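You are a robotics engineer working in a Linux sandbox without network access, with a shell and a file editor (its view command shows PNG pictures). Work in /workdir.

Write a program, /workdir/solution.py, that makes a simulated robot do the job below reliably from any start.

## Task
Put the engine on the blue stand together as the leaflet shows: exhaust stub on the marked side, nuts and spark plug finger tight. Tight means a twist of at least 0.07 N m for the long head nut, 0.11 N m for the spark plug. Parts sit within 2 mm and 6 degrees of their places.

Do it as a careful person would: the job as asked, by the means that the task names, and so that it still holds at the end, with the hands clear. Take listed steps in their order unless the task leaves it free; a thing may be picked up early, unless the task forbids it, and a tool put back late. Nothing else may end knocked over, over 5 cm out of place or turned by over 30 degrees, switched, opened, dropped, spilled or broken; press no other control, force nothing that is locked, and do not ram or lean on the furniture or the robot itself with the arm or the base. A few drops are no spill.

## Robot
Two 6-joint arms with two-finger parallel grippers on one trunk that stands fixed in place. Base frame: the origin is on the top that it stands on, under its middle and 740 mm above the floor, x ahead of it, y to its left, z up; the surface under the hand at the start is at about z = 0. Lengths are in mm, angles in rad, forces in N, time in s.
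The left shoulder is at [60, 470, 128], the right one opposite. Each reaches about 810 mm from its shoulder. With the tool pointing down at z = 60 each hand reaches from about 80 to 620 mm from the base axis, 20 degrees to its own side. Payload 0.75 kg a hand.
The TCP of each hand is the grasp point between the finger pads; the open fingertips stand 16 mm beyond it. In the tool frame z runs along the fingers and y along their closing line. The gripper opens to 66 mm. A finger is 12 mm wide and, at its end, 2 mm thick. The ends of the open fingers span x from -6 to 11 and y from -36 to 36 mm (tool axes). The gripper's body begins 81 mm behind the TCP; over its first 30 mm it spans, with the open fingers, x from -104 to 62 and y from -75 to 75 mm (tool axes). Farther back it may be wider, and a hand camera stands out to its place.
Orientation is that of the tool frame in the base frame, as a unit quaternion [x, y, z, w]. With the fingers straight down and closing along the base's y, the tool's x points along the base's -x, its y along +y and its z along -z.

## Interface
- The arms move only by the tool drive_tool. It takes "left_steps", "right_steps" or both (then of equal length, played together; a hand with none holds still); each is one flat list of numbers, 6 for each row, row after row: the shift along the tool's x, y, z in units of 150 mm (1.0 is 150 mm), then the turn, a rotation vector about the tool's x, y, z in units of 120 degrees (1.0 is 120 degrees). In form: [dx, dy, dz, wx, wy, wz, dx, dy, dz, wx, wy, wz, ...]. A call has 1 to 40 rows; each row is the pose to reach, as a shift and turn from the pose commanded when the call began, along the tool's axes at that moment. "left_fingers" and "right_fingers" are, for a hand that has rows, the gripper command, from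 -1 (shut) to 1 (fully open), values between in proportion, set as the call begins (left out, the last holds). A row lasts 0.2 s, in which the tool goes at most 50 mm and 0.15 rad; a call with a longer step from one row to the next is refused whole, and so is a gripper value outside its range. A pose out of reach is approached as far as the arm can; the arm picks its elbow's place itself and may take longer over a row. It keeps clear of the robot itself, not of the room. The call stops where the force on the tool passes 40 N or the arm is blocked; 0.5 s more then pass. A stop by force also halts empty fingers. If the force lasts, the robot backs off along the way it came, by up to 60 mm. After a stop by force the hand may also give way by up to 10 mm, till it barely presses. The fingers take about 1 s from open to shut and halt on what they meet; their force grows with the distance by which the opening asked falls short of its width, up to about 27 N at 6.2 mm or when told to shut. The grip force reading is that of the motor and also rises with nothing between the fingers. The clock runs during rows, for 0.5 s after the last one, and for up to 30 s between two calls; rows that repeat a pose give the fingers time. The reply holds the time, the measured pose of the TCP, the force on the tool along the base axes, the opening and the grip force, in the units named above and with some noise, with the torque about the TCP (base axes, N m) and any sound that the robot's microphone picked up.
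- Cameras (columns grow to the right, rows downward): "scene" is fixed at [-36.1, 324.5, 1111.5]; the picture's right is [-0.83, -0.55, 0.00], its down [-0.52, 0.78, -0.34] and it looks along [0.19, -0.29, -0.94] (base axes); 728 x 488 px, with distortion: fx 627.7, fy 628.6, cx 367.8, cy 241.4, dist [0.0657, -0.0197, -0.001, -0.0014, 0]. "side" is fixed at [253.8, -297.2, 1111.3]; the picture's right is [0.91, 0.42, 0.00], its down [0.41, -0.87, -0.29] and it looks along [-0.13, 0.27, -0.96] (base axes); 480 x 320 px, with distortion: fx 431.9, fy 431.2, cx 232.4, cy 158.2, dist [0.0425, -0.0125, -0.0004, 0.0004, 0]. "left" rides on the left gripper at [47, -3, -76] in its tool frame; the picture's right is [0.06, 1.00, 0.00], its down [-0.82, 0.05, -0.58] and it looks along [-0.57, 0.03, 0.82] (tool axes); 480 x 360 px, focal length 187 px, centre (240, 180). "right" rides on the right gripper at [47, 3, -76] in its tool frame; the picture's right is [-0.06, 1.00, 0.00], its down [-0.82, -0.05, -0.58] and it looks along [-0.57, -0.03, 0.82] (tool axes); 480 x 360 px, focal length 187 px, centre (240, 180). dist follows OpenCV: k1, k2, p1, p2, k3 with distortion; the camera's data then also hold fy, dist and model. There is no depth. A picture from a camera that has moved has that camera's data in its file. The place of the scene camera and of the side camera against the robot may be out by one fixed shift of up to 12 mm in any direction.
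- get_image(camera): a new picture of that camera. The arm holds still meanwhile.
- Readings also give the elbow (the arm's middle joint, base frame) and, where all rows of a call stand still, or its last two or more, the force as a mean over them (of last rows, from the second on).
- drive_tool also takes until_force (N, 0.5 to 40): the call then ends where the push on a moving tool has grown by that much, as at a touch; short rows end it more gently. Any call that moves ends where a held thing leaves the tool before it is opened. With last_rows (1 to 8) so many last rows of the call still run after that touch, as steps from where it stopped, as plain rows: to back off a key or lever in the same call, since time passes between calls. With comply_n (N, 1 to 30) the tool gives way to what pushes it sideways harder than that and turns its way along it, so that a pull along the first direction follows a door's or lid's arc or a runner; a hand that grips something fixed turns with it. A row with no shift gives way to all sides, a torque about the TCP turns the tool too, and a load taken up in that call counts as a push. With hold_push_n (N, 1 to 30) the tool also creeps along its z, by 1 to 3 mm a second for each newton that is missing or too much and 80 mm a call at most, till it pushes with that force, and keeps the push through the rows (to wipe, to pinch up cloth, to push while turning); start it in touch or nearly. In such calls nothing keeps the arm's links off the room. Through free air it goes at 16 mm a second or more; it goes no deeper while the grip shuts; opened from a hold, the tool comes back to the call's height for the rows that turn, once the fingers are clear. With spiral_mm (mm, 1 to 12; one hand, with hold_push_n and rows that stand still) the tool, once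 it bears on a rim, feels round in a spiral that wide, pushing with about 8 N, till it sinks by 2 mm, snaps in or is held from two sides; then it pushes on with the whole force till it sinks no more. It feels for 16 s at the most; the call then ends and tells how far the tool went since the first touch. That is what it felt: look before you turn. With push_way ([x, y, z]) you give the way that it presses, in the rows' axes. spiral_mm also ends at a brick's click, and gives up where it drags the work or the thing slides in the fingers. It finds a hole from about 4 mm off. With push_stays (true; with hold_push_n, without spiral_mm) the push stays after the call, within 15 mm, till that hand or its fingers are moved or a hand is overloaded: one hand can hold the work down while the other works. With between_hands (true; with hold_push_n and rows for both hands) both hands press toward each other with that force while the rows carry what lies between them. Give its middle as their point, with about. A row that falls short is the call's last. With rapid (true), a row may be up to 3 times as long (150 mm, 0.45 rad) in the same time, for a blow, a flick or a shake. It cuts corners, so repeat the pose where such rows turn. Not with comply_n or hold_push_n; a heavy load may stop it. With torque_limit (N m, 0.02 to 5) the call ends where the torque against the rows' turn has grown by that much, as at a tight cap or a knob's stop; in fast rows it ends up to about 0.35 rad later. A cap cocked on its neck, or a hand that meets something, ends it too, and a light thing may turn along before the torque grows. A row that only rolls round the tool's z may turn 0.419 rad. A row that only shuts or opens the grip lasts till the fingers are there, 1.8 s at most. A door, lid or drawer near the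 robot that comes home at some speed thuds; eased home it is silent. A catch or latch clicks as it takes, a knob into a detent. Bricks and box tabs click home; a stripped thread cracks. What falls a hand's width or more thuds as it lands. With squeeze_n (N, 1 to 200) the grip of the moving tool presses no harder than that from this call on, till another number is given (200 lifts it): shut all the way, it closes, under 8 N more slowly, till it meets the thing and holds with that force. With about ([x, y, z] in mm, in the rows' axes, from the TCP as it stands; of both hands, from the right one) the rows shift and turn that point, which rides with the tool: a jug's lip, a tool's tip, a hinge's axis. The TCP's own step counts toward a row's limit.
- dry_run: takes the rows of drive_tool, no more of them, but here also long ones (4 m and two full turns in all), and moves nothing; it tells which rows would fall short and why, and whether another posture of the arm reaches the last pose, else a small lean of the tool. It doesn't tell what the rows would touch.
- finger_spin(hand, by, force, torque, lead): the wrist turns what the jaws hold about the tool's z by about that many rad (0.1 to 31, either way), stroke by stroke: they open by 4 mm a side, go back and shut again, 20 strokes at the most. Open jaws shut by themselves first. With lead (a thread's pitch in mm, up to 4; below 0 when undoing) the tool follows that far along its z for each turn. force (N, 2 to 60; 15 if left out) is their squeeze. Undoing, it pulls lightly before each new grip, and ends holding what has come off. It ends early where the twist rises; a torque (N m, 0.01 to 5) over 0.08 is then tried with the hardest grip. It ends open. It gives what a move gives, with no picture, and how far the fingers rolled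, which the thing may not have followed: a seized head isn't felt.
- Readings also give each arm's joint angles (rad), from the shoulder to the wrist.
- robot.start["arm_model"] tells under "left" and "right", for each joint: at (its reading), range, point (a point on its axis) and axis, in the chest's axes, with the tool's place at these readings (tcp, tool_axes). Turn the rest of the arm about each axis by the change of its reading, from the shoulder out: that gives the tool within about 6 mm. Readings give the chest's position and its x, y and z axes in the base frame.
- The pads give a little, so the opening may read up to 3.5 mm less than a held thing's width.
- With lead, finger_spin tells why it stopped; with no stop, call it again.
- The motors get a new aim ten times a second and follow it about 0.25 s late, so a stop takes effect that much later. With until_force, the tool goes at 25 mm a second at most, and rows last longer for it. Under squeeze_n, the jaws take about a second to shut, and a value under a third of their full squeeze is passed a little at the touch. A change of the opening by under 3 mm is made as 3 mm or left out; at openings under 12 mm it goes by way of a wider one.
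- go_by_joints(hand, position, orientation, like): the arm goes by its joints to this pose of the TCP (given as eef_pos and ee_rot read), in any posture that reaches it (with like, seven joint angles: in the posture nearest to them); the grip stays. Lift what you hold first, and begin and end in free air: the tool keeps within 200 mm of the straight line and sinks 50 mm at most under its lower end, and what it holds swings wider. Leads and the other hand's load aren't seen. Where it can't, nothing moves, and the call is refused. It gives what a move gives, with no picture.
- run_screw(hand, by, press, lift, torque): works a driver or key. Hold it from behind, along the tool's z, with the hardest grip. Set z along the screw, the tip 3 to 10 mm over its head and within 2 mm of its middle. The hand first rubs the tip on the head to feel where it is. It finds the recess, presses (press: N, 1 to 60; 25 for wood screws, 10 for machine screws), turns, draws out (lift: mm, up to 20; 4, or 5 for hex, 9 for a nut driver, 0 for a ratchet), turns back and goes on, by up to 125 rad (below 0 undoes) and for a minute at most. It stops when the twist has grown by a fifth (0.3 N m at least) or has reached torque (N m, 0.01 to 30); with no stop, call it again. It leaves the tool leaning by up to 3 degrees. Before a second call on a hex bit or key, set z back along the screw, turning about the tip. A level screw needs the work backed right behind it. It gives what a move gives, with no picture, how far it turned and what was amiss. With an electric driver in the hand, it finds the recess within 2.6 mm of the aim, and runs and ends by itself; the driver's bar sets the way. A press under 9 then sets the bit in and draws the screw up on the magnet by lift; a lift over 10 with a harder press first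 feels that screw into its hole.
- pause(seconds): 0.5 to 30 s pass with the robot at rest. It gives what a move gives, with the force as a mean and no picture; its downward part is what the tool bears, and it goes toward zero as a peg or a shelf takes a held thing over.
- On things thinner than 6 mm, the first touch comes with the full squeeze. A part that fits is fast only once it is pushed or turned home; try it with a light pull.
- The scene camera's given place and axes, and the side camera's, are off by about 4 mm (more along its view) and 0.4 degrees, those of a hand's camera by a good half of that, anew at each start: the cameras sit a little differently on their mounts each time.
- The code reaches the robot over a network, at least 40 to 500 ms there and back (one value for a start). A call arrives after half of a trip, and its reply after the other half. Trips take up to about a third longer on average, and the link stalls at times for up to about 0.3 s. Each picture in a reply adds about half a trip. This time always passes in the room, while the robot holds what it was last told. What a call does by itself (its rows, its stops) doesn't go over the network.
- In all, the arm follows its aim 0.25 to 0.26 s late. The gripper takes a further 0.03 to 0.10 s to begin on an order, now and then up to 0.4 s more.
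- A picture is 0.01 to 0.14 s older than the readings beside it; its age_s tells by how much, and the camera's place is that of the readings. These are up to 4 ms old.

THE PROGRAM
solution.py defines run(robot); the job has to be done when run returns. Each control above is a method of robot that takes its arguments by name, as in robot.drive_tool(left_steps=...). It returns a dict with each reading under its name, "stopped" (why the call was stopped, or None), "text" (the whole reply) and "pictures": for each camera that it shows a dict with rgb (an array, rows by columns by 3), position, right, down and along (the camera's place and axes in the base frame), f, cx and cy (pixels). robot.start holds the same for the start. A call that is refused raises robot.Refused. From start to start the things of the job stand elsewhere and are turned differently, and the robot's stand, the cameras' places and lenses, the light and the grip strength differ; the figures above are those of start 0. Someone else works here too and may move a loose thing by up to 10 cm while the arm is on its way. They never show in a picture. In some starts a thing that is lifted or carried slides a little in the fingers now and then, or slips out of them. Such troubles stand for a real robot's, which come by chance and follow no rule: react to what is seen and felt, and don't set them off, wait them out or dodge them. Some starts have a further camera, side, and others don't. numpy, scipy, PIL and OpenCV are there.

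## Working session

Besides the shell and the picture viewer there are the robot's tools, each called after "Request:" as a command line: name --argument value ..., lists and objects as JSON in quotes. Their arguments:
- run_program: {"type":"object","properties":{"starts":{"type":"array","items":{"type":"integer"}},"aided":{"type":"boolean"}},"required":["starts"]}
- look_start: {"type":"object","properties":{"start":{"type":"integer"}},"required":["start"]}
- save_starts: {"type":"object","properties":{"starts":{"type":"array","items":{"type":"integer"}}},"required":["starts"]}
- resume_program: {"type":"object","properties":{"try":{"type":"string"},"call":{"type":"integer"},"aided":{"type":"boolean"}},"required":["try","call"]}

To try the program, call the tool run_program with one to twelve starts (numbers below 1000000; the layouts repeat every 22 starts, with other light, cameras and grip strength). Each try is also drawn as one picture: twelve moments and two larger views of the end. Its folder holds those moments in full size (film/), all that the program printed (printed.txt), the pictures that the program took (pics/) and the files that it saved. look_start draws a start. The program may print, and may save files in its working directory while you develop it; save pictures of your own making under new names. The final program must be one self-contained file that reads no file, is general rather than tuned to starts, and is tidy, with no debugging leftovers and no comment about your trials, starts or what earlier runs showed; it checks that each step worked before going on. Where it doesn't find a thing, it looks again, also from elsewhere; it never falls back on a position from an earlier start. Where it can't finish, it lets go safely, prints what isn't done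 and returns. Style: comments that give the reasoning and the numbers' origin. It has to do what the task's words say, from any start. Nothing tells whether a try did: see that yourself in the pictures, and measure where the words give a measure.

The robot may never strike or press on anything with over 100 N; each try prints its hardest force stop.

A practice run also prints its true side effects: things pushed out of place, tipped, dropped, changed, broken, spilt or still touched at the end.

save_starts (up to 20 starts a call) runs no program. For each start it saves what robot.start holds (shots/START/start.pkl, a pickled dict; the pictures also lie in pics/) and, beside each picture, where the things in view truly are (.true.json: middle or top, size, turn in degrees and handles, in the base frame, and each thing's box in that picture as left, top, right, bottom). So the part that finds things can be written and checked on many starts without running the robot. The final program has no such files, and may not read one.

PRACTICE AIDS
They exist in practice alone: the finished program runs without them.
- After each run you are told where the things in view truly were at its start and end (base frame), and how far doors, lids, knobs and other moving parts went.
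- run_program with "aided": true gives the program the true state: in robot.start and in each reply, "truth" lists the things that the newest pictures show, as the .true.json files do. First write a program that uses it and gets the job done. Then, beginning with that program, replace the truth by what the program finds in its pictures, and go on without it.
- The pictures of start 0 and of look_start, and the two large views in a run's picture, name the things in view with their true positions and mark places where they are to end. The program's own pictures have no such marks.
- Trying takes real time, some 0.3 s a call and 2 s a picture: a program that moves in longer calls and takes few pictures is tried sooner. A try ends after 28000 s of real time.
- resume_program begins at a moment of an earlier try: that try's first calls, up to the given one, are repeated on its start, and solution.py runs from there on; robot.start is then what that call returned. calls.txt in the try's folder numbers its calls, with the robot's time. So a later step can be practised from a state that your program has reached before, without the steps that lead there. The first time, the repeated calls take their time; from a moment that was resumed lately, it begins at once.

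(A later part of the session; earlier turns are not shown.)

Request:
run_program --starts '[200,201,202,203,205,207,209,212,214,216,217,218]' --aided true

```text
start 200: the program ran to its end; ended at 728 s after 310 calls; force stops 0; side effects: none; picture: runs/032_start200/film.png
truly, at the start (base frame, mm): base gasket middle [44.0, 230.0, 22.0], turned -85.0 degrees; cylinder middle [194.0, 194.0, 39.0], turned -65.0 degrees; head gasket middle [52.0, 127.0, 22.0], turned -85.0 degrees; cylinder head middle [226.0, 323.0, 11.0], turned -124.0 degrees; head washer middle [134.0, -185.0, 22.0], turned -114.0 degrees; head washer middle [114.0, -231.0, 22.0], turned -114.0 degrees; long head nut middle [199.0, -159.0, 22.0], turned -114.0 degrees; long head nut middle [179.0, -205.0, 22.0], turned -114.0 degrees; long head nut middle [159.0, -251.0, 22.0], turned -114.0 degrees; long head nut middle [139.0, -296.0, 22.0], turned -114.0 degrees; spark plug middle [54.0, -243.0, 52.0], turned -114.0 degrees; engine leaflet middle [439.0, 254.0, 133.0], turned -91.0 degrees
truly, at the end (base frame, mm): base gasket middle [200.0, 21.0, 128.0], turned -90.0 degrees; cylinder middle [310.0, 303.0, 39.0], turned -4.0 degrees; head gasket middle [52.0, 127.0, 22.0], turned -85.0 degrees; cylinder head middle [208.0, 326.0, 11.0], turned -124.0 degrees; long head nut middle [199.0, -159.0, 22.0], turned -113.0 degrees; long head nut middle [179.0, -205.0, 22.0], turned -113.0 degrees; long head nut middle [159.0, -251.0, 22.0], turned -113.0 degrees; long head nut middle [139.0, -296.0, 22.0], turned -113.0 degrees; spark plug middle [54.0, -244.0, 52.0], turned -113.0 degrees; engine leaflet middle [448.0, 254.0, 133.0], turned -93.0 degrees
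#32 Could not put on a dowel: the dowel is not where it was.
#139 Could not put on a cylinder: the cylinder is not where it was.
#174 Could not put on a cylinder: the cylinder is not where it was.
#196 Could not put on a cylinder: the cylinder is not where it was.
#228 Could not put on a cylinder: the cylinder is not where it was.
#260 Could not put on a cylinder: the cylinder is not where it was.
#305 Could not put on a cylinder: the fingers did not get round the cylinder.
#310 Not done: put on a cylinder; put on a head gasket; put on a head; put on a washer; tighten a nut; tighten a nut; tighten a nut; tighten a nut; tighten a plug.
#310 calls 310 robot s 728.0 real s 1492 cpu 293 rss 347

start 201: the program ran to its end; ended at 695 s after 324 calls; force stops 0; side effects: none; picture: runs/032_start201/film.png
truly, at the start (base frame, mm): base gasket middle [53.0, 213.0, 22.0], turned -93.0 degrees; cylinder middle [189.0, 221.0, 39.0], turned -91.0 degrees; head gasket middle [47.0, 110.0, 22.0], turned -93.0 degrees; cylinder head middle [179.0, 323.0, 11.0], turned -109.0 degrees; head washer middle [125.0, -238.0, 22.0], turned -53.0 degrees; long head nut middle [135.0, -168.0, 22.0], turned -53.0 degrees; long head nut middle [165.0, -208.0, 22.0], turned -53.0 degrees; long head nut middle [195.0, -248.0, 22.0], turned -53.0 degrees; long head nut middle [224.0, -288.0, 22.0], turned -53.0 degrees; spark plug middle [135.0, -336.0, 52.0], turned -53.0 degrees; engine leaflet middle [424.0, 320.0, 133.0], turned -73.0 degrees; engine parts board middle [144.0, -255.0, 14.0], turned -53.0 degrees
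truly, at the end (base frame, mm): cylinder middle [195.0, 20.0, 148.0], turned -90.0 degrees; cylinder head middle [201.0, 21.0, 199.0], turned -90.0 degrees; head washer middle [223.0, 44.0, 211.0], turned -113.0 degrees; long head nut middle [224.0, 44.0, 227.0], turned -104.0 degrees; long head nut middle [164.0, -209.0, 22.0], turned -53.0 degrees; long head nut middle [194.0, -249.0, 22.0], turned -53.0 degrees; long head nut middle [224.0, -289.0, 22.0], turned -53.0 degrees; spark plug middle [135.0, -337.0, 52.0], turned -53.0 degrees; engine leaflet middle [424.0, 320.0, 133.0], turned -73.0 degrees; engine parts board middle [143.0, -256.0, 14.0], turned -53.0 degrees
#62 Could not put on a base gasket: the base gasket is not where it was.
#179 Could not put on a head: the head is not where it was.
#281 Could not put on a nut: the nut is not where it was.
#324 The engine is together.
#324 calls 324 robot s 695.2 real s 1428 cpu 212 rss 318

start 202: the program ran to its end; ended at 662 s after 318 calls; force stops 0; side effects: none; picture: runs/032_start202/film.png
truly, at the start (base frame, mm): base gasket middle [69.0, 314.0, 22.0], turned -96.0 degrees; cylinder middle [201.0, 227.0, 39.0], turned -68.0 degrees; head gasket middle [59.0, 211.0, 22.0], turned -96.0 degrees; cylinder head middle [239.0, 383.0, 11.0], turned -115.0 degrees; head washer middle [44.0, -163.0, 22.0], turned -68.0 degrees; head washer middle [63.0, -210.0, 22.0], turned -68.0 degrees; head washer middle [81.0, -256.0, 22.0], turned -68.0 degrees; head washer middle [100.0, -303.0, 22.0], turned -68.0 degrees; long head nut middle [91.0, -145.0, 22.0], turned -68.0 degrees; long head nut middle [109.0, -192.0, 22.0], turned -68.0 degrees; long head nut middle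 [128.0, -238.0, 22.0], turned -68.0 degrees; long head nut middle [146.0, -285.0, 22.0], turned -68.0 degrees; spark plug middle [48.0, -307.0, 52.0], turned -68.0 degrees; engine leaflet middle [467.0, 301.0, 133.0], turned -103.0 degrees; gasket rest middle [64.0, 262.0, 11.0], turned -96.0 degrees
truly, at the end (base frame, mm): base gasket middle [200.0, 20.0, 119.0], turned 0.0 degrees; cylinder middle [209.0, 242.0, 51.0], turned 24.0 degrees; head gasket middle [59.0, 211.0, 22.0], turned -96.0 degrees; cylinder head middle [239.0, 383.0, 11.0], turned -115.0 degrees; head washer middle [44.0, -164.0, 22.0], turned -68.0 degrees; head washer middle [81.0, -257.0, 22.0], turned -68.0 degrees; head washer middle [100.0, -303.0, 22.0], turned -68.0 degrees; long head nut middle [90.0, -146.0, 22.0], turned -68.0 degrees; long head nut middle [109.0, -192.0, 22.0], turned -68.0 degrees; long head nut middle [127.0, -238.0, 22.0], turned -68.0 degrees; long head nut middle [146.0, -285.0, 22.0], turned -68.0 degrees; spark plug middle [48.0, -308.0, 52.0], turned -68.0 degrees; engine leaflet middle [487.0, 302.0, 133.0], turned -99.0 degrees; gasket rest middle [64.0, 262.0, 11.0], turned -96.0 degrees
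#32 Could not put on a dowel: the dowel is not where it was.
#123 Could not put on a cylinder: the cylinder is not where it was.
#150 Could not put on a cylinder: the cylinder is not where it was.
#211 Could not put on a cylinder: the fingers shut to 20.5 mm, which is not the cylinder.
#245 Could not put on a cylinder: the fingers did not get round the cylinder.
#279 Could not put on a cylinder: the fingers did not get round the cylinder.
#313 Could not put on a cylinder: the fingers did not get round the cylinder.
#318 Not done: put on a cylinder; put on a head gasket; put on a head; put on a washer; put on a nut; tighten a nut; tighten a nut; tighten a nut; tighten a nut; put on a plug; tighten a plug.
#318 calls 318 robot s 661.4 real s 1334 cpu 196 rss 335

start 203: the program ran to its end; ended at 577 s after 286 calls; force stops 0; side effects: none; picture: runs/032_start203/film.png
truly, at the start (base frame, mm): dowel sleeve middle [128.0, -98.0, 20.0], turned -97.0 degrees; dowel sleeve middle [121.0, -148.0, 20.0], turned -97.0 degrees; base gasket middle [85.0, 282.0, 22.0], turned -103.0 degrees; cylinder middle [216.0, 233.0, 39.0], turned -61.0 degrees; head gasket middle [62.0, 181.0, 22.0], turned -103.0 degrees; cylinder head middle [258.0, 378.0, 11.0], turned -94.0 degrees; head washer middle [178.0, -105.0, 22.0], turned -97.0 degrees; head washer middle [171.0, -154.0, 22.0], turned -97.0 degrees; head washer middle [165.0, -204.0, 22.0], turned -97.0 degrees; head washer middle [158.0, -253.0, 22.0], turned -97.0 degrees; long head nut middle [227.0, -111.0, 22.0], turned -97.0 degrees; long head nut middle [221.0, -161.0, 22.0], turned -97.0 degrees; long head nut middle [214.0, -210.0, 22.0], turned -97.0 degrees; long head nut middle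 [208.0, -260.0, 22.0], turned -97.0 degrees; spark plug middle [110.0, -232.0, 52.0], turned -97.0 degrees; engine parts board middle [173.0, -180.0, 14.0], turned -97.0 degrees
truly, at the end (base frame, mm): dowel sleeve middle [121.0, -148.0, 20.0], turned -97.0 degrees; cylinder middle [195.0, 20.0, 148.0], turned -90.0 degrees; cylinder head middle [199.0, 20.0, 199.0], turned 90.0 degrees; head washer middle [177.0, -105.0, 22.0], turned -97.0 degrees; head washer middle [171.0, -155.0, 22.0], turned -97.0 degrees; head washer middle [233.0, -193.0, 13.0], turned -149.0 degrees; head washer middle [158.0, -254.0, 22.0], turned -97.0 degrees; long head nut middle [227.0, -111.0, 22.0], turned -97.0 degrees; long head nut middle [220.0, -161.0, 22.0], turned -97.0 degrees; long head nut middle [214.0, -211.0, 22.0], turned -97.0 degrees; long head nut middle [208.0, -260.0, 22.0], turned -97.0 degrees; spark plug middle [110.0, -232.0, 52.0], turned -97.0 degrees; engine parts board middle [173.0, -180.0, 14.0], turned -97.0 degrees; engine leaflet middle [470.0, 279.0, 133.0], turned -84.0 degrees
#126 Could not put on a head gasket: the head gasket is not where it was.
#176 Could not put on a head: the head is not where it was.
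#233 Could not put on a washer: the washer is not where it was.
#285 Could not find the washer: the washer is not where it was.
#286 The engine is together.
#286 calls 286 robot s 576.4 real s 1319 cpu 202 rss 296

start 205: the program ran to its end; ended at 566 s after 236 calls; force stops 2, the hardest at 51 N; side effects: none; picture: runs/032_start205/film.png
truly, at the start (base frame, mm): dowel sleeve middle [71.0, -165.0, 20.0], turned -84.0 degrees; dowel sleeve middle [76.0, -215.0, 20.0], turned -84.0 degrees; base gasket middle [85.0, 249.0, 22.0], turned -89.0 degrees; cylinder middle [229.0, 220.0, 39.0], turned -58.0 degrees; head gasket middle [86.0, 145.0, 22.0], turned -89.0 degrees; cylinder head middle [244.0, 354.0, 11.0], turned -82.0 degrees; head washer middle [120.0, -160.0, 22.0], turned -84.0 degrees; head washer middle [125.0, -210.0, 22.0], turned -84.0 degrees; head washer middle [130.0, -260.0, 22.0], turned -84.0 degrees; head washer middle [135.0, -309.0, 22.0], turned -84.0 degrees; long head nut middle [170.0, -155.0, 22.0], turned -84.0 degrees; long head nut middle [175.0, -205.0, 22.0], turned -84.0 degrees; long head nut middle [180.0, -255.0, 22.0], turned -84.0 degrees; long head nut middle [185.0, -304.0, 22.0], turned -84.0 degrees; spark plug middle [84.0, -299.0, 52.0], turned -84.0 degrees; engine leaflet middle [437.0, 243.0, 133.0], turned -86.0 degrees
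truly, at the end (base frame, mm): dowel sleeve middle [70.0, -166.0, 20.0], turned -84.0 degrees; base gasket middle [199.0, 21.0, 124.0], turned -90.0 degrees; cylinder middle [326.0, 141.0, 39.0], turned 152.0 degrees; head gasket middle [86.0, 145.0, 22.0], turned -89.0 degrees; cylinder head middle [244.0, 354.0, 11.0], turned -82.0 degrees; head washer middle [120.0, -161.0, 22.0], turned -84.0 degrees; head washer middle [125.0, -210.0, 22.0], turned -84.0 degrees; head washer middle [130.0, -260.0, 22.0], turned -84.0 degrees; head washer middle [135.0, -310.0, 22.0], turned -84.0 degrees; long head nut middle [170.0, -155.0, 22.0], turned -84.0 degrees; long head nut middle [175.0, -205.0, 22.0], turned -84.0 degrees; long head nut middle [180.0, -255.0, 22.0], turned -84.0 degrees; long head nut middle [185.0, -305.0, 22.0], turned -84.0 degrees; spark plug middle [84.0, -300.0, 52.0], turned -84.0 degrees; engine parts board middle [133.0, -235.0, 14.0], turned -84.0 degrees; engine leaflet middle [522.0, 267.0, 133.0], turned -81.0 degrees
#33 Could not put on a dowel: the dowel is not where it was.
#127 Could not put on a cylinder: the cylinder is not where it was.
#145 Could not put on a cylinder: the hand was stopped on its way to the cylinder.
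#156 Could not put on a cylinder: the hand was stopped on its way to the cylinder.
#175 Could not put on a cylinder: the cylinder is not where it was.
#201 Could not put on a cylinder: the left arm was stopped: stopped in row 5 (left hand): the held thing left the tool; the commanded pose is now the measured one.
#229 Could not put on a cylinder: the cylinder is not where it was.
#236 Not done: find the cylinder; put on a cylinder; put on a head gasket; put on a head; put on a washer; put on a nut; tighten a nut; tighten a nut; tighten a nut; tighten a nut; put on a plug; tighten a plug.
#236 calls 236 robot s 566.3 real s 1242 cpu 217 rss 307

start 207: the program ran to its end; ended at 1315 s after 602 calls; force stops 0; side effects: none; picture: runs/032_start207/film.png
truly, at the start (base frame, mm): dowel sleeve middle [87.0, -145.0, 20.0], turned -105.0 degrees; dowel sleeve middle [75.0, -193.0, 20.0], turned -105.0 degrees; base gasket middle [91.0, 254.0, 22.0], turned -105.0 degrees; cylinder middle [270.0, 212.0, 39.0], turned -68.0 degrees; head gasket middle [64.0, 154.0, 22.0], turned -105.0 degrees; cylinder head middle [217.0, 349.0, 11.0], turned -67.0 degrees; head washer middle [136.0, -158.0, 22.0], turned -105.0 degrees; head washer middle [123.0, -206.0, 22.0], turned -105.0 degrees; head washer middle [110.0, -254.0, 22.0], turned -105.0 degrees; head washer middle [98.0, -303.0, 22.0], turned -105.0 degrees; long head nut middle [184.0, -170.0, 22.0], turned -105.0 degrees; long head nut middle [171.0, -219.0, 22.0], turned -105.0 degrees; long head nut middle [159.0, -267.0, 22.0], turned -105.0 degrees; long head nut middle [146.0, -315.0, 22.0], turned -105.0 degrees; spark plug middle [53.0, -276.0, 52.0], turned -105.0 degrees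; engine leaflet middle [451.0, 291.0, 133.0], turned -89.0 degrees
truly, at the end (base frame, mm): dowel sleeve middle [86.0, -146.0, 20.0], turned -105.0 degrees; base gasket middle [200.0, 20.0, 119.0], turned -90.0 degrees; cylinder middle [195.0, 20.0, 148.0], turned -90.0 degrees; head gasket middle [273.0, 214.0, 1.0], turned -129.0 degrees; cylinder head middle [201.0, 21.0, 198.0], turned 90.0 degrees; head washer middle [135.0, -159.0, 22.0], turned -105.0 degrees; head washer middle [122.0, -207.0, 22.0], turned -104.0 degrees; head washer middle [224.0, 44.0, 210.0], turned 111.0 degrees; head washer middle [97.0, -304.0, 22.0], turned -104.0 degrees; long head nut middle [183.0, -171.0, 22.0], turned -105.0 degrees; long head nut middle [170.0, -220.0, 22.0], turned -104.0 degrees; long head nut middle [158.0, -268.0, 22.0], turned -104.0 degrees; long head nut middle [145.0, -316.0, 22.0], turned -104.0 degrees; spark plug middle [52.0, -277.0, 52.0], turned -104.0 degrees; engine leaflet middle [472.0, 294.0, 133.0], turned -89.0 degrees; engine parts board middle [120.0, -233.0, 14.0], turned -104.0 degrees
#67 Could not put on a base gasket: the base gasket is not where it was.
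#155 Could not put on a head gasket: the head gasket is not where it was.
#180 Could not put on a head gasket: the head gasket is not where it was.
#212 Could not put on a head gasket: the head gasket is not where it was.
#238 Could not put on a head gasket: the head gasket is not where it was.
#263 Could not put on a head gasket: the head gasket is not where it was.
#289 Could not put on a head gasket: the head gasket is not where it was.
#307 Could not put on a head: the head is not where it was.
#363 Could not put on a head: the head is not where it was.
#399 Could not put on a head: the head is not where it was.
#489 Could not put on a head: the head is not where it was.
#531 Could not put on a washer: the leaflet is not where it was.
#548 Could not put on a washer: the washer is not where it was.
#602 The engine is together.
#602 calls 602 robot s 1315.1 real s 2402 cpu 419 rss 342

start 209: the program ran to its end; ended at 436 s after 247 calls; force stops 1, the hardest at 44 N; side effects: none; picture: runs/032_start209/film.png
truly, at the start (base frame, mm): dowel sleeve middle [138.0, -102.0, 20.0], turned -107.0 degrees; dowel sleeve middle [123.0, -149.0, 20.0], turned -107.0 degrees; base gasket middle [99.0, 290.0, 22.0], turned -112.0 degrees; cylinder middle [276.0, 260.0, 39.0], turned -88.0 degrees; head gasket middle [61.0, 194.0, 22.0], turned -112.0 degrees; cylinder head middle [221.0, 404.0, 11.0], turned -88.0 degrees; head washer middle [185.0, -117.0, 22.0], turned -107.0 degrees; head washer middle [170.0, -164.0, 22.0], turned -107.0 degrees; head washer middle [155.0, -212.0, 22.0], turned -107.0 degrees; head washer middle [140.0, -260.0, 22.0], turned -107.0 degrees; long head nut middle [233.0, -132.0, 22.0], turned -107.0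 degrees; long head nut middle [218.0, -179.0, 22.0], turned -107.0 degrees; long head nut middle [203.0, -227.0, 22.0], turned -107.0 degrees; long head nut middle [188.0, -275.0, 22.0], turned -107.0 degrees; spark plug middle [97.0, -230.0, 52.0], turned -107.0 degrees; engine leaflet middle [478.0, 299.0, 133.0], turned -94.0 degrees
truly, at the end (base frame, mm): dowel sleeve middle [138.0, -102.0, 20.0], turned -107.0 degrees; dowel sleeve middle [176.0, 44.0, 120.0], turned 21.0 degrees; base gasket middle [200.0, 20.0, 119.0], turned -89.0 degrees; cylinder middle [199.0, 35.0, 249.0], turned -100.0 degrees; head gasket middle [61.0, 194.0, 22.0], turned -112.0 degrees; cylinder head middle [221.0, 404.0, 11.0], turned -88.0 degrees; head washer middle [185.0, -117.0, 22.0], turned -107.0 degrees; head washer middle [168.0, -183.0, 13.0], turned -113.0 degrees; head washer middle [155.0, -212.0, 22.0], turned -107.0 degrees; head washer middle [140.0, -260.0, 22.0], turned -107.0 degrees; long head nut middle [233.0, -132.0, 22.0], turned -107.0 degrees; long head nut middle [218.0, -179.0, 22.0], turned -107.0 degrees; long head nut middle [204.0, -226.0, 22.0], turned -108.0 degrees; long head nut middle [188.0, -275.0, 22.0], turned -107.0 degrees; spark plug middle [97.0, -230.0, 52.0], turned -107.0 degrees; engine leaflet middle [478.0, 299.0, 133.0], turned -94.0 degrees
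#34 Could not put on a dowel: the dowel is not where it was.
#79 Could not put on a dowel: the fingers did not get round the dowel.
#114 Could not put on a dowel: the fingers did not get round the dowel.
#147 Could not put on a dowel: the fingers did not get round the dowel.
#238 Could not put on a cylinder: the cylinder is not where it was.
#246 Could not find the cylinder: the left arm was stopped: stopped in row 6 (left hand): the force on the tool passed its limit at 44 N (the readings are from after the stop); the commanded pose is now the measured one.
#247 Not done: put on a cylinder; put on a head gasket; put on a head; put on a washer; tighten a nut; tighten a nut; tighten a nut; tighten a nut; tighten a plug.
#247 calls 247 robot s 435.4 real s 1003 cpu 129 rss 267

start 212: the program ran to its end; ended at 1035 s after 465 calls; force stops 0; side effects: none; picture: runs/032_start212/film.png
truly, at the start (base frame, mm): dowel sleeve middle [136.0, -136.0, 20.0], turned -124.0 degrees; dowel sleeve middle [108.0, -178.0, 20.0], turned -124.0 degrees; base gasket middle [67.0, 250.0, 22.0], turned -110.0 degrees; cylinder middle [204.0, 133.0, 39.0], turned -114.0 degrees; head gasket middle [31.0, 152.0, 22.0], turned -110.0 degrees; cylinder head middle [188.0, 256.0, 11.0], turned -89.0 degrees; head washer middle [178.0, -164.0, 22.0], turned -124.0 degrees; head washer middle [150.0, -206.0, 22.0], turned -124.0 degrees; head washer middle [122.0, -247.0, 22.0], turned -124.0 degrees; head washer middle [94.0, -289.0, 22.0], turned -124.0 degrees; long head nut middle [219.0, -192.0, 22.0], turned -124.0 degrees; long head nut middle [191.0, -233.0, 22.0], turned -124.0 degrees; long head nut middle [163.0, -275.0, 22.0], turned -124.0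 degrees; long head nut middle [136.0, -316.0, 22.0], turned -124.0 degrees; spark plug middle [61.0, -248.0, 52.0], turned -124.0 degrees; engine parts board middle [140.0, -229.0, 14.0], turned -124.0 degrees
truly, at the end (base frame, mm): dowel sleeve middle [107.0, -181.0, 20.0], turned -124.0 degrees; cylinder middle [195.0, -30.0, 148.0], turned -90.0 degrees; head gasket middle [358.0, 178.0, 1.0], turned 86.0 degrees; cylinder head middle [200.0, -30.0, 198.0], turned 90.0 degrees; head washer middle [224.0, -6.0, 210.0], turned 36.0 degrees; head washer middle [149.0, -209.0, 22.0], turned -124.0 degrees; head washer middle [121.0, -250.0, 22.0], turned -124.0 degrees; head washer middle [93.0, -292.0, 22.0], turned -124.0 degrees; long head nut middle [224.0, -6.0, 227.0], turned 166.0 degrees; long head nut middle [190.0, -237.0, 22.0], turned -124.0 degrees; long head nut middle [162.0, -278.0, 22.0], turned -124.0 degrees; long head nut middle [134.0, -320.0, 22.0], turned -124.0 degrees; spark plug middle [60.0, -251.0, 52.0], turned -124.0 degrees; engine parts board middle [139.0, -232.0, 14.0], turned -124.0 degrees
#38 Could not put on a dowel: no free way for the right arm.
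#148 Could not put on a cylinder: the cylinder is not where it was.
#202 Could not put on a head gasket: the head gasket is not where it was.
#224 Could not put on a head gasket: the head gasket is not where it was.
#248 Could not put on a head gasket: the head gasket is not where it was.
#272 Could not put on a head gasket: the head gasket is not where it was.
#296 Could not put on a head gasket: the head gasket is not where it was.
#320 Could not put on a head gasket: the head gasket is not where it was.
#341 Could not put on a head: the head is not where it was.
#421 Could not put on a nut: the nut is not where it was.
#465 The engine is together.
#465 calls 465 robot s 1034.7 real s 2093 cpu 284 rss 271

start 214: the program ran to its end; ended at 386 s after 171 calls; force stops 0; side effects: moped cylinder is still touched; picture: runs/032_start214/film.png
truly, at the start (base frame, mm): dowel sleeve middle [169.0, -213.0, 20.0], turned -77.0 degrees; dowel sleeve middle [181.0, -262.0, 20.0], turned -77.0 degrees; base gasket middle [48.0, 248.0, 22.0], turned -85.0 degrees; cylinder middle [188.0, 129.0, 39.0], turned -57.0 degrees; head gasket middle [57.0, 144.0, 22.0], turned -85.0 degrees; cylinder head middle [247.0, 282.0, 11.0], turned -99.0 degrees; head washer middle [218.0, -202.0, 22.0], turned -77.0 degrees; head washer middle [229.0, -250.0, 22.0], turned -77.0 degrees; head washer middle [241.0, -299.0, 22.0], turned -77.0 degrees; head washer middle [252.0, -348.0, 22.0], turned -77.0 degrees; long head nut middle [267.0, -190.0, 22.0], turned -77.0 degrees; long head nut middle [278.0, -239.0, 22.0], turned -77.0 degrees; long head nut middle [289.0, -288.0, 22.0], turned -77.0 degrees; long head nut middle [301.0, -336.0, 22.0],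 turned -77.0 degrees; spark plug middle [200.0, -345.0, 52.0], turned -77.0 degrees; engine parts board middle [240.0, -274.0, 14.0], turned -77.0 degrees
truly, at the end (base frame, mm): dowel sleeve middle [176.0, -56.0, 120.0], turned 25.0 degrees; dowel sleeve middle [181.0, -262.0, 20.0], turned -77.0 degrees; base gasket middle [200.0, -80.0, 119.0], turned 0.0 degrees; cylinder middle [96.0, 21.0, 56.0], turned -73.0 degrees; head gasket middle [57.0, 144.0, 22.0], turned -85.0 degrees; cylinder head middle [247.0, 282.0, 11.0], turned -99.0 degrees; head washer middle [218.0, -202.0, 22.0], turned -77.0 degrees; head washer middle [230.0, -251.0, 22.0], turned -77.0 degrees; head washer middle [241.0, -299.0, 22.0], turned -77.0 degrees; head washer middle [252.0, -348.0, 22.0], turned -77.0 degrees; long head nut middle [267.0, -191.0, 22.0], turned -77.0 degrees; long head nut middle [278.0, -239.0, 22.0], turned -77.0 degrees; long head nut middle [290.0, -288.0, 22.0], turned -77.0 degrees; long head nut middle [301.0, -337.0, 22.0], turned -77.0 degrees; spark plug middle [200.0, -345.0, 52.0], turned -77.0 degrees; engine parts board middle [240.0, -274.0, 14.0], turned -77.0 degrees
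#32 Could not put on a dowel: the dowel is not where it was.
#138 Could not put on a cylinder: the cylinder is not where it was.
#154 Could not put on a cylinder: no hand reaches both the cylinder and its place.
#157 Could not put on a cylinder: no hand reaches both the cylinder and its place.
#160 Could not put on a cylinder: no hand reaches both the cylinder and its place.
#163 Could not put on a cylinder: no hand reaches both the cylinder and its place.
#166 Could not put on a cylinder: no hand reaches both the cylinder and its place.
#171 Not done: put on a cylinder; put on a head gasket; put on a head; put on a washer; tighten a nut; tighten a nut; tighten a nut; tighten a nut; tighten a plug.
#171 calls 171 robot s 386.4 real s 877 cpu 121 rss 310

start 216: the program ran to its end; ended at 845 s after 457 calls; force stops 1, the hardest at 40 N; side effects: none; picture: runs/032_start216/film.png
truly, at the start (base frame, mm): dowel sleeve middle [207.0, -320.0, 20.0], turned -81.0 degrees; dowel sleeve middle [215.0, -370.0, 20.0], turned -81.0 degrees; base gasket middle [74.0, 254.0, 22.0], turned -101.0 degrees; cylinder middle [204.0, 148.0, 39.0], turned -88.0 degrees; head gasket middle [55.0, 151.0, 22.0], turned -101.0 degrees; cylinder head middle [274.0, 255.0, 11.0], turned -70.0 degrees; head washer middle [256.0, -312.0, 22.0], turned -81.0 degrees; head washer middle [264.0, -361.0, 22.0], turned -81.0 degrees; head washer middle [272.0, -411.0, 22.0], turned -81.0 degrees; head washer middle [280.0, -460.0, 22.0], turned -81.0 degrees; long head nut middle [305.0, -304.0, 22.0], turned -81.0 degrees; long head nut middle [313.0, -353.0, 22.0], turned -81.0 degrees; long head nut middle [322.0, -403.0, 22.0], turned -81.0 degrees;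 long head nut middle [330.0, -452.0, 22.0], turned -81.0 degrees; spark plug middle [229.0, -453.0, 52.0], turned -81.0 degrees; engine parts board middle [273.0, -385.0, 14.0], turned -81.0 degrees
truly, at the end (base frame, mm): dowel sleeve middle [214.0, -369.0, 20.0], turned -81.0 degrees; base gasket middle [160.0, 45.0, 1.0], turned 58.0 degrees; cylinder middle [195.0, -80.0, 147.0], turned -90.0 degrees; cylinder head middle [199.0, -79.0, 198.0], turned 90.0 degrees; head washer middle [264.0, -361.0, 22.0], turned -81.0 degrees; head washer middle [272.0, -411.0, 22.0], turned -81.0 degrees; head washer middle [280.0, -460.0, 22.0], turned -80.0 degrees; long head nut middle [224.0, -56.0, 227.0], turned -91.0 degrees; long head nut middle [313.0, -353.0, 22.0], turned -81.0 degrees; long head nut middle [321.0, -402.0, 22.0], turned -81.0 degrees; long head nut middle [329.0, -452.0, 22.0], turned -80.0 degrees; spark plug middle [228.0, -453.0, 52.0], turned -81.0 degrees; engine parts board middle [273.0, -385.0, 14.0], turned -81.0 degrees; engine leaflet middle [459.0, 187.0, 133.0], turned -91.0 degrees
#66 Could not put on a base gasket: the base gasket is not where it was.
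#95 Could not put on a base gasket: the base gasket is not where it was.
#125 Could not put on a base gasket: the base gasket is not where it was.
#148 Could not put on a base gasket: the base gasket is not where it was.
#184 Could not put on a base gasket: the base gasket is not where it was.
#207 Could not put on a base gasket: the base gasket is not where it was.
#299 Could not put on a head: the head is not where it was.
#342 Could not put on a head: the fingers did not get round the head.
#417 Could not put on a nut: the nut is not where it was.
#457 The engine is together.
#457 calls 457 robot s 845.2 real s 1582 cpu 233 rss 326

start 217: the program ran to its end; ended at 763 s after 317 calls; force stops 4, the hardest at 54 N; side effects: moped cylinder is still touched; picture: runs/032_start217/film.png
truly, at the start (base frame, mm): base gasket middle [17.0, 272.0, 22.0], turned -98.0 degrees; cylinder middle [165.0, 184.0, 39.0], turned -82.0 degrees; head gasket middle [2.0, 169.0, 22.0], turned -98.0 degrees; cylinder head middle [201.0, 296.0, 11.0], turned -95.0 degrees; head washer middle [75.0, -153.0, 22.0], turned -123.0 degrees; head washer middle [48.0, -195.0, 22.0], turned -123.0 degrees; head washer middle [21.0, -237.0, 22.0], turned -123.0 degrees; head washer middle [-6.0, -279.0, 22.0], turned -123.0 degrees; long head nut middle [118.0, -180.0, 22.0], turned -123.0 degrees; long head nut middle [91.0, -222.0, 22.0], turned -123.0 degrees; long head nut middle [64.0, -264.0, 22.0], turned -123.0 degrees; long head nut middle [37.0, -306.0, 22.0], turned -123.0 degrees; spark plug middle [-39.0, -240.0, 52.0], turned -123.0 degrees; engine leaflet middle [399.0, 309.0, 133.0], turned -82.0 degrees; engine parts board middle [39.0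, -219.0, 14.0], turned -123.0 degrees
truly, at the end (base frame, mm): base gasket middle [66.0, 143.0, 7.0], turned -95.0 degrees; cylinder middle [214.0, 526.0, 35.0], turned 112.0 degrees; head gasket middle [2.0, 169.0, 22.0], turned -98.0 degrees; cylinder head middle [201.0, 296.0, 11.0], turned -95.0 degrees; head washer middle [75.0, -153.0, 22.0], turned -123.0 degrees; head washer middle [48.0, -195.0, 22.0], turned -123.0 degrees; head washer middle [21.0, -237.0, 22.0], turned -123.0 degrees; head washer middle [-5.0, -279.0, 22.0], turned -123.0 degrees; long head nut middle [118.0, -180.0, 22.0], turned -123.0 degrees; long head nut middle [91.0, -222.0, 22.0], turned -123.0 degrees; long head nut middle [64.0, -264.0, 22.0], turned -123.0 degrees; long head nut middle [37.0, -306.0, 22.0], turned -123.0 degrees; spark plug middle [-39.0, -240.0, 52.0], turned -123.0 degrees; engine leaflet middle [357.0, 377.0, 133.0], turned -88.0 degrees; engine parts board middle [39.0, -219.0, 14.0], turned -123.0 degrees
#66 Could not put on a base gasket: the base gasket is not where it was.
#83 Could not put on a base gasket: no hand reaches both the base gasket and its place.
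#87 Could not put on a base gasket: no hand reaches both the base gasket and its place.
#90 Could not put on a base gasket: no hand reaches both the base gasket and its place.
#93 Could not put on a base gasket: no hand reaches both the base gasket and its place.
#96 Could not put on a base gasket: no hand reaches both the base gasket and its place.
#146 Could not put on a cylinder: the left arm was stopped: stopped in row 6 (left hand): the held thing left the tool; the commanded pose is now the measured one.
#181 Could not put on a cylinder: no free way for the left arm.
#221 Could not put on a cylinder: the cylinder is not where it was.
#264 Could not put on a cylinder: no free way for the left arm.
#304 Could not find the cylinder: the left arm was stopped: stopped in row 3 (left hand): the held thing left the tool; the commanded pose is now the measured one.
#308 Could not put on a cylinder: the left arm was stopped: stopped in row 11 (left hand): the force on the tool passed its limit at 40 N (the readings are from after the stop); the commanded pose is now the measured one.
#312 Could not put on a cylinder: the left arm was stopped: stopped in row 18 (left hand): the force on the tool passed its limit at 47 N (the readings are from after the stop); the commanded pose is now the measured one.
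#317 Not done: put on a cylinder; put on a head gasket; put on a head; put on a washer; tighten a nut; tighten a nut; tighten a nut; tighten a nut; tighten a plug.
#317 calls 317 robot s 763.2 real s 1453 cpu 232 rss 366

start 218: the program ran to its end; ended at 601 s after 237 calls; force stops 0; side effects: none; picture: runs/032_start218/film.png
truly, at the start (base frame, mm): dowel sleeve middle [105.0, -183.0, 20.0], turned -55.0 degrees; dowel sleeve middle [134.0, -224.0, 20.0], turned -55.0 degrees; base gasket middle [67.0, 271.0, 22.0], turned -105.0 degrees; cylinder middle [190.0, 260.0, 39.0], turned -92.0 degrees; head gasket middle [40.0, 171.0, 22.0], turned -105.0 degrees; cylinder head middle [217.0, 395.0, 11.0], turned -104.0 degrees; head washer middle [147.0, -155.0, 22.0], turned -55.0 degrees; head washer middle [175.0, -196.0, 22.0], turned -55.0 degrees; head washer middle [203.0, -237.0, 22.0], turned -55.0 degrees; head washer middle [232.0, -278.0, 22.0], turned -55.0 degrees; long head nut middle [188.0, -126.0, 22.0], turned -55.0 degrees; long head nut middle [216.0, -167.0, 22.0], turned -55.0 degrees; long head nut middle [245.0, -209.0, 22.0], turned -55.0 degrees; long head nut middle [273.0, -250.0, 22.0], turned -55.0 degrees; spark plug middle [182.0, -294.0, 52.0], turned -55.0 degrees; engine leaflet middle [420.0, 313.0, 133.0], turned -95.0 degrees
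truly, at the end (base frame, mm): dowel sleeve middle [134.0, -225.0, 20.0], turned -55.0 degrees; base gasket middle [200.0, 21.0, 119.0], turned -89.0 degrees; cylinder middle [282.0, 296.0, 39.0], turned -18.0 degrees; head gasket middle [40.0, 171.0, 22.0], turned -105.0 degrees; cylinder head middle [217.0, 397.0, 11.0], turned -102.0 degrees; head washer middle [146.0, -155.0, 22.0], turned -55.0 degrees; head washer middle [175.0, -196.0, 22.0], turned -55.0 degrees; head washer middle [203.0, -237.0, 22.0], turned -55.0 degrees; head washer middle [232.0, -278.0, 22.0], turned -55.0 degrees; long head nut middle [187.0, -127.0, 22.0], turned -55.0 degrees; long head nut middle [216.0, -168.0, 22.0], turned -55.0 degrees; long head nut middle [244.0, -209.0, 22.0], turned -55.0 degrees; long head nut middle [273.0, -250.0, 22.0], turned -55.0 degrees; spark plug middle [182.0, -294.0, 52.0], turned -55.0 degrees; engine leaflet middle [456.0, 318.0, 133.0], turned -91.0 degrees; engine parts board middle [193.0, -214.0, 14.0], turned -55.0 degrees
#93 Could not put on a cylinder: the cylinder is not where it was.
#124 Could not put on a cylinder: the cylinder is not where it was.
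#148 Could not put on a cylinder: the cylinder is not where it was.
#185 Could not put on a cylinder: the cylinder is not where it was.
#209 Could not put on a cylinder: no free way for the left arm.
#232 Could not put on a cylinder: the cylinder is not where it was.
#237 Not done: find the cylinder; put on a cylinder; put on a head gasket; put on a head; put on a washer; put on a nut; tighten a nut; tighten a nut; tighten a nut; tighten a nut; put on a plug; tighten a plug.
#237 calls 237 robot s 601.4 real s 1342 cpu 251 rss 320
```

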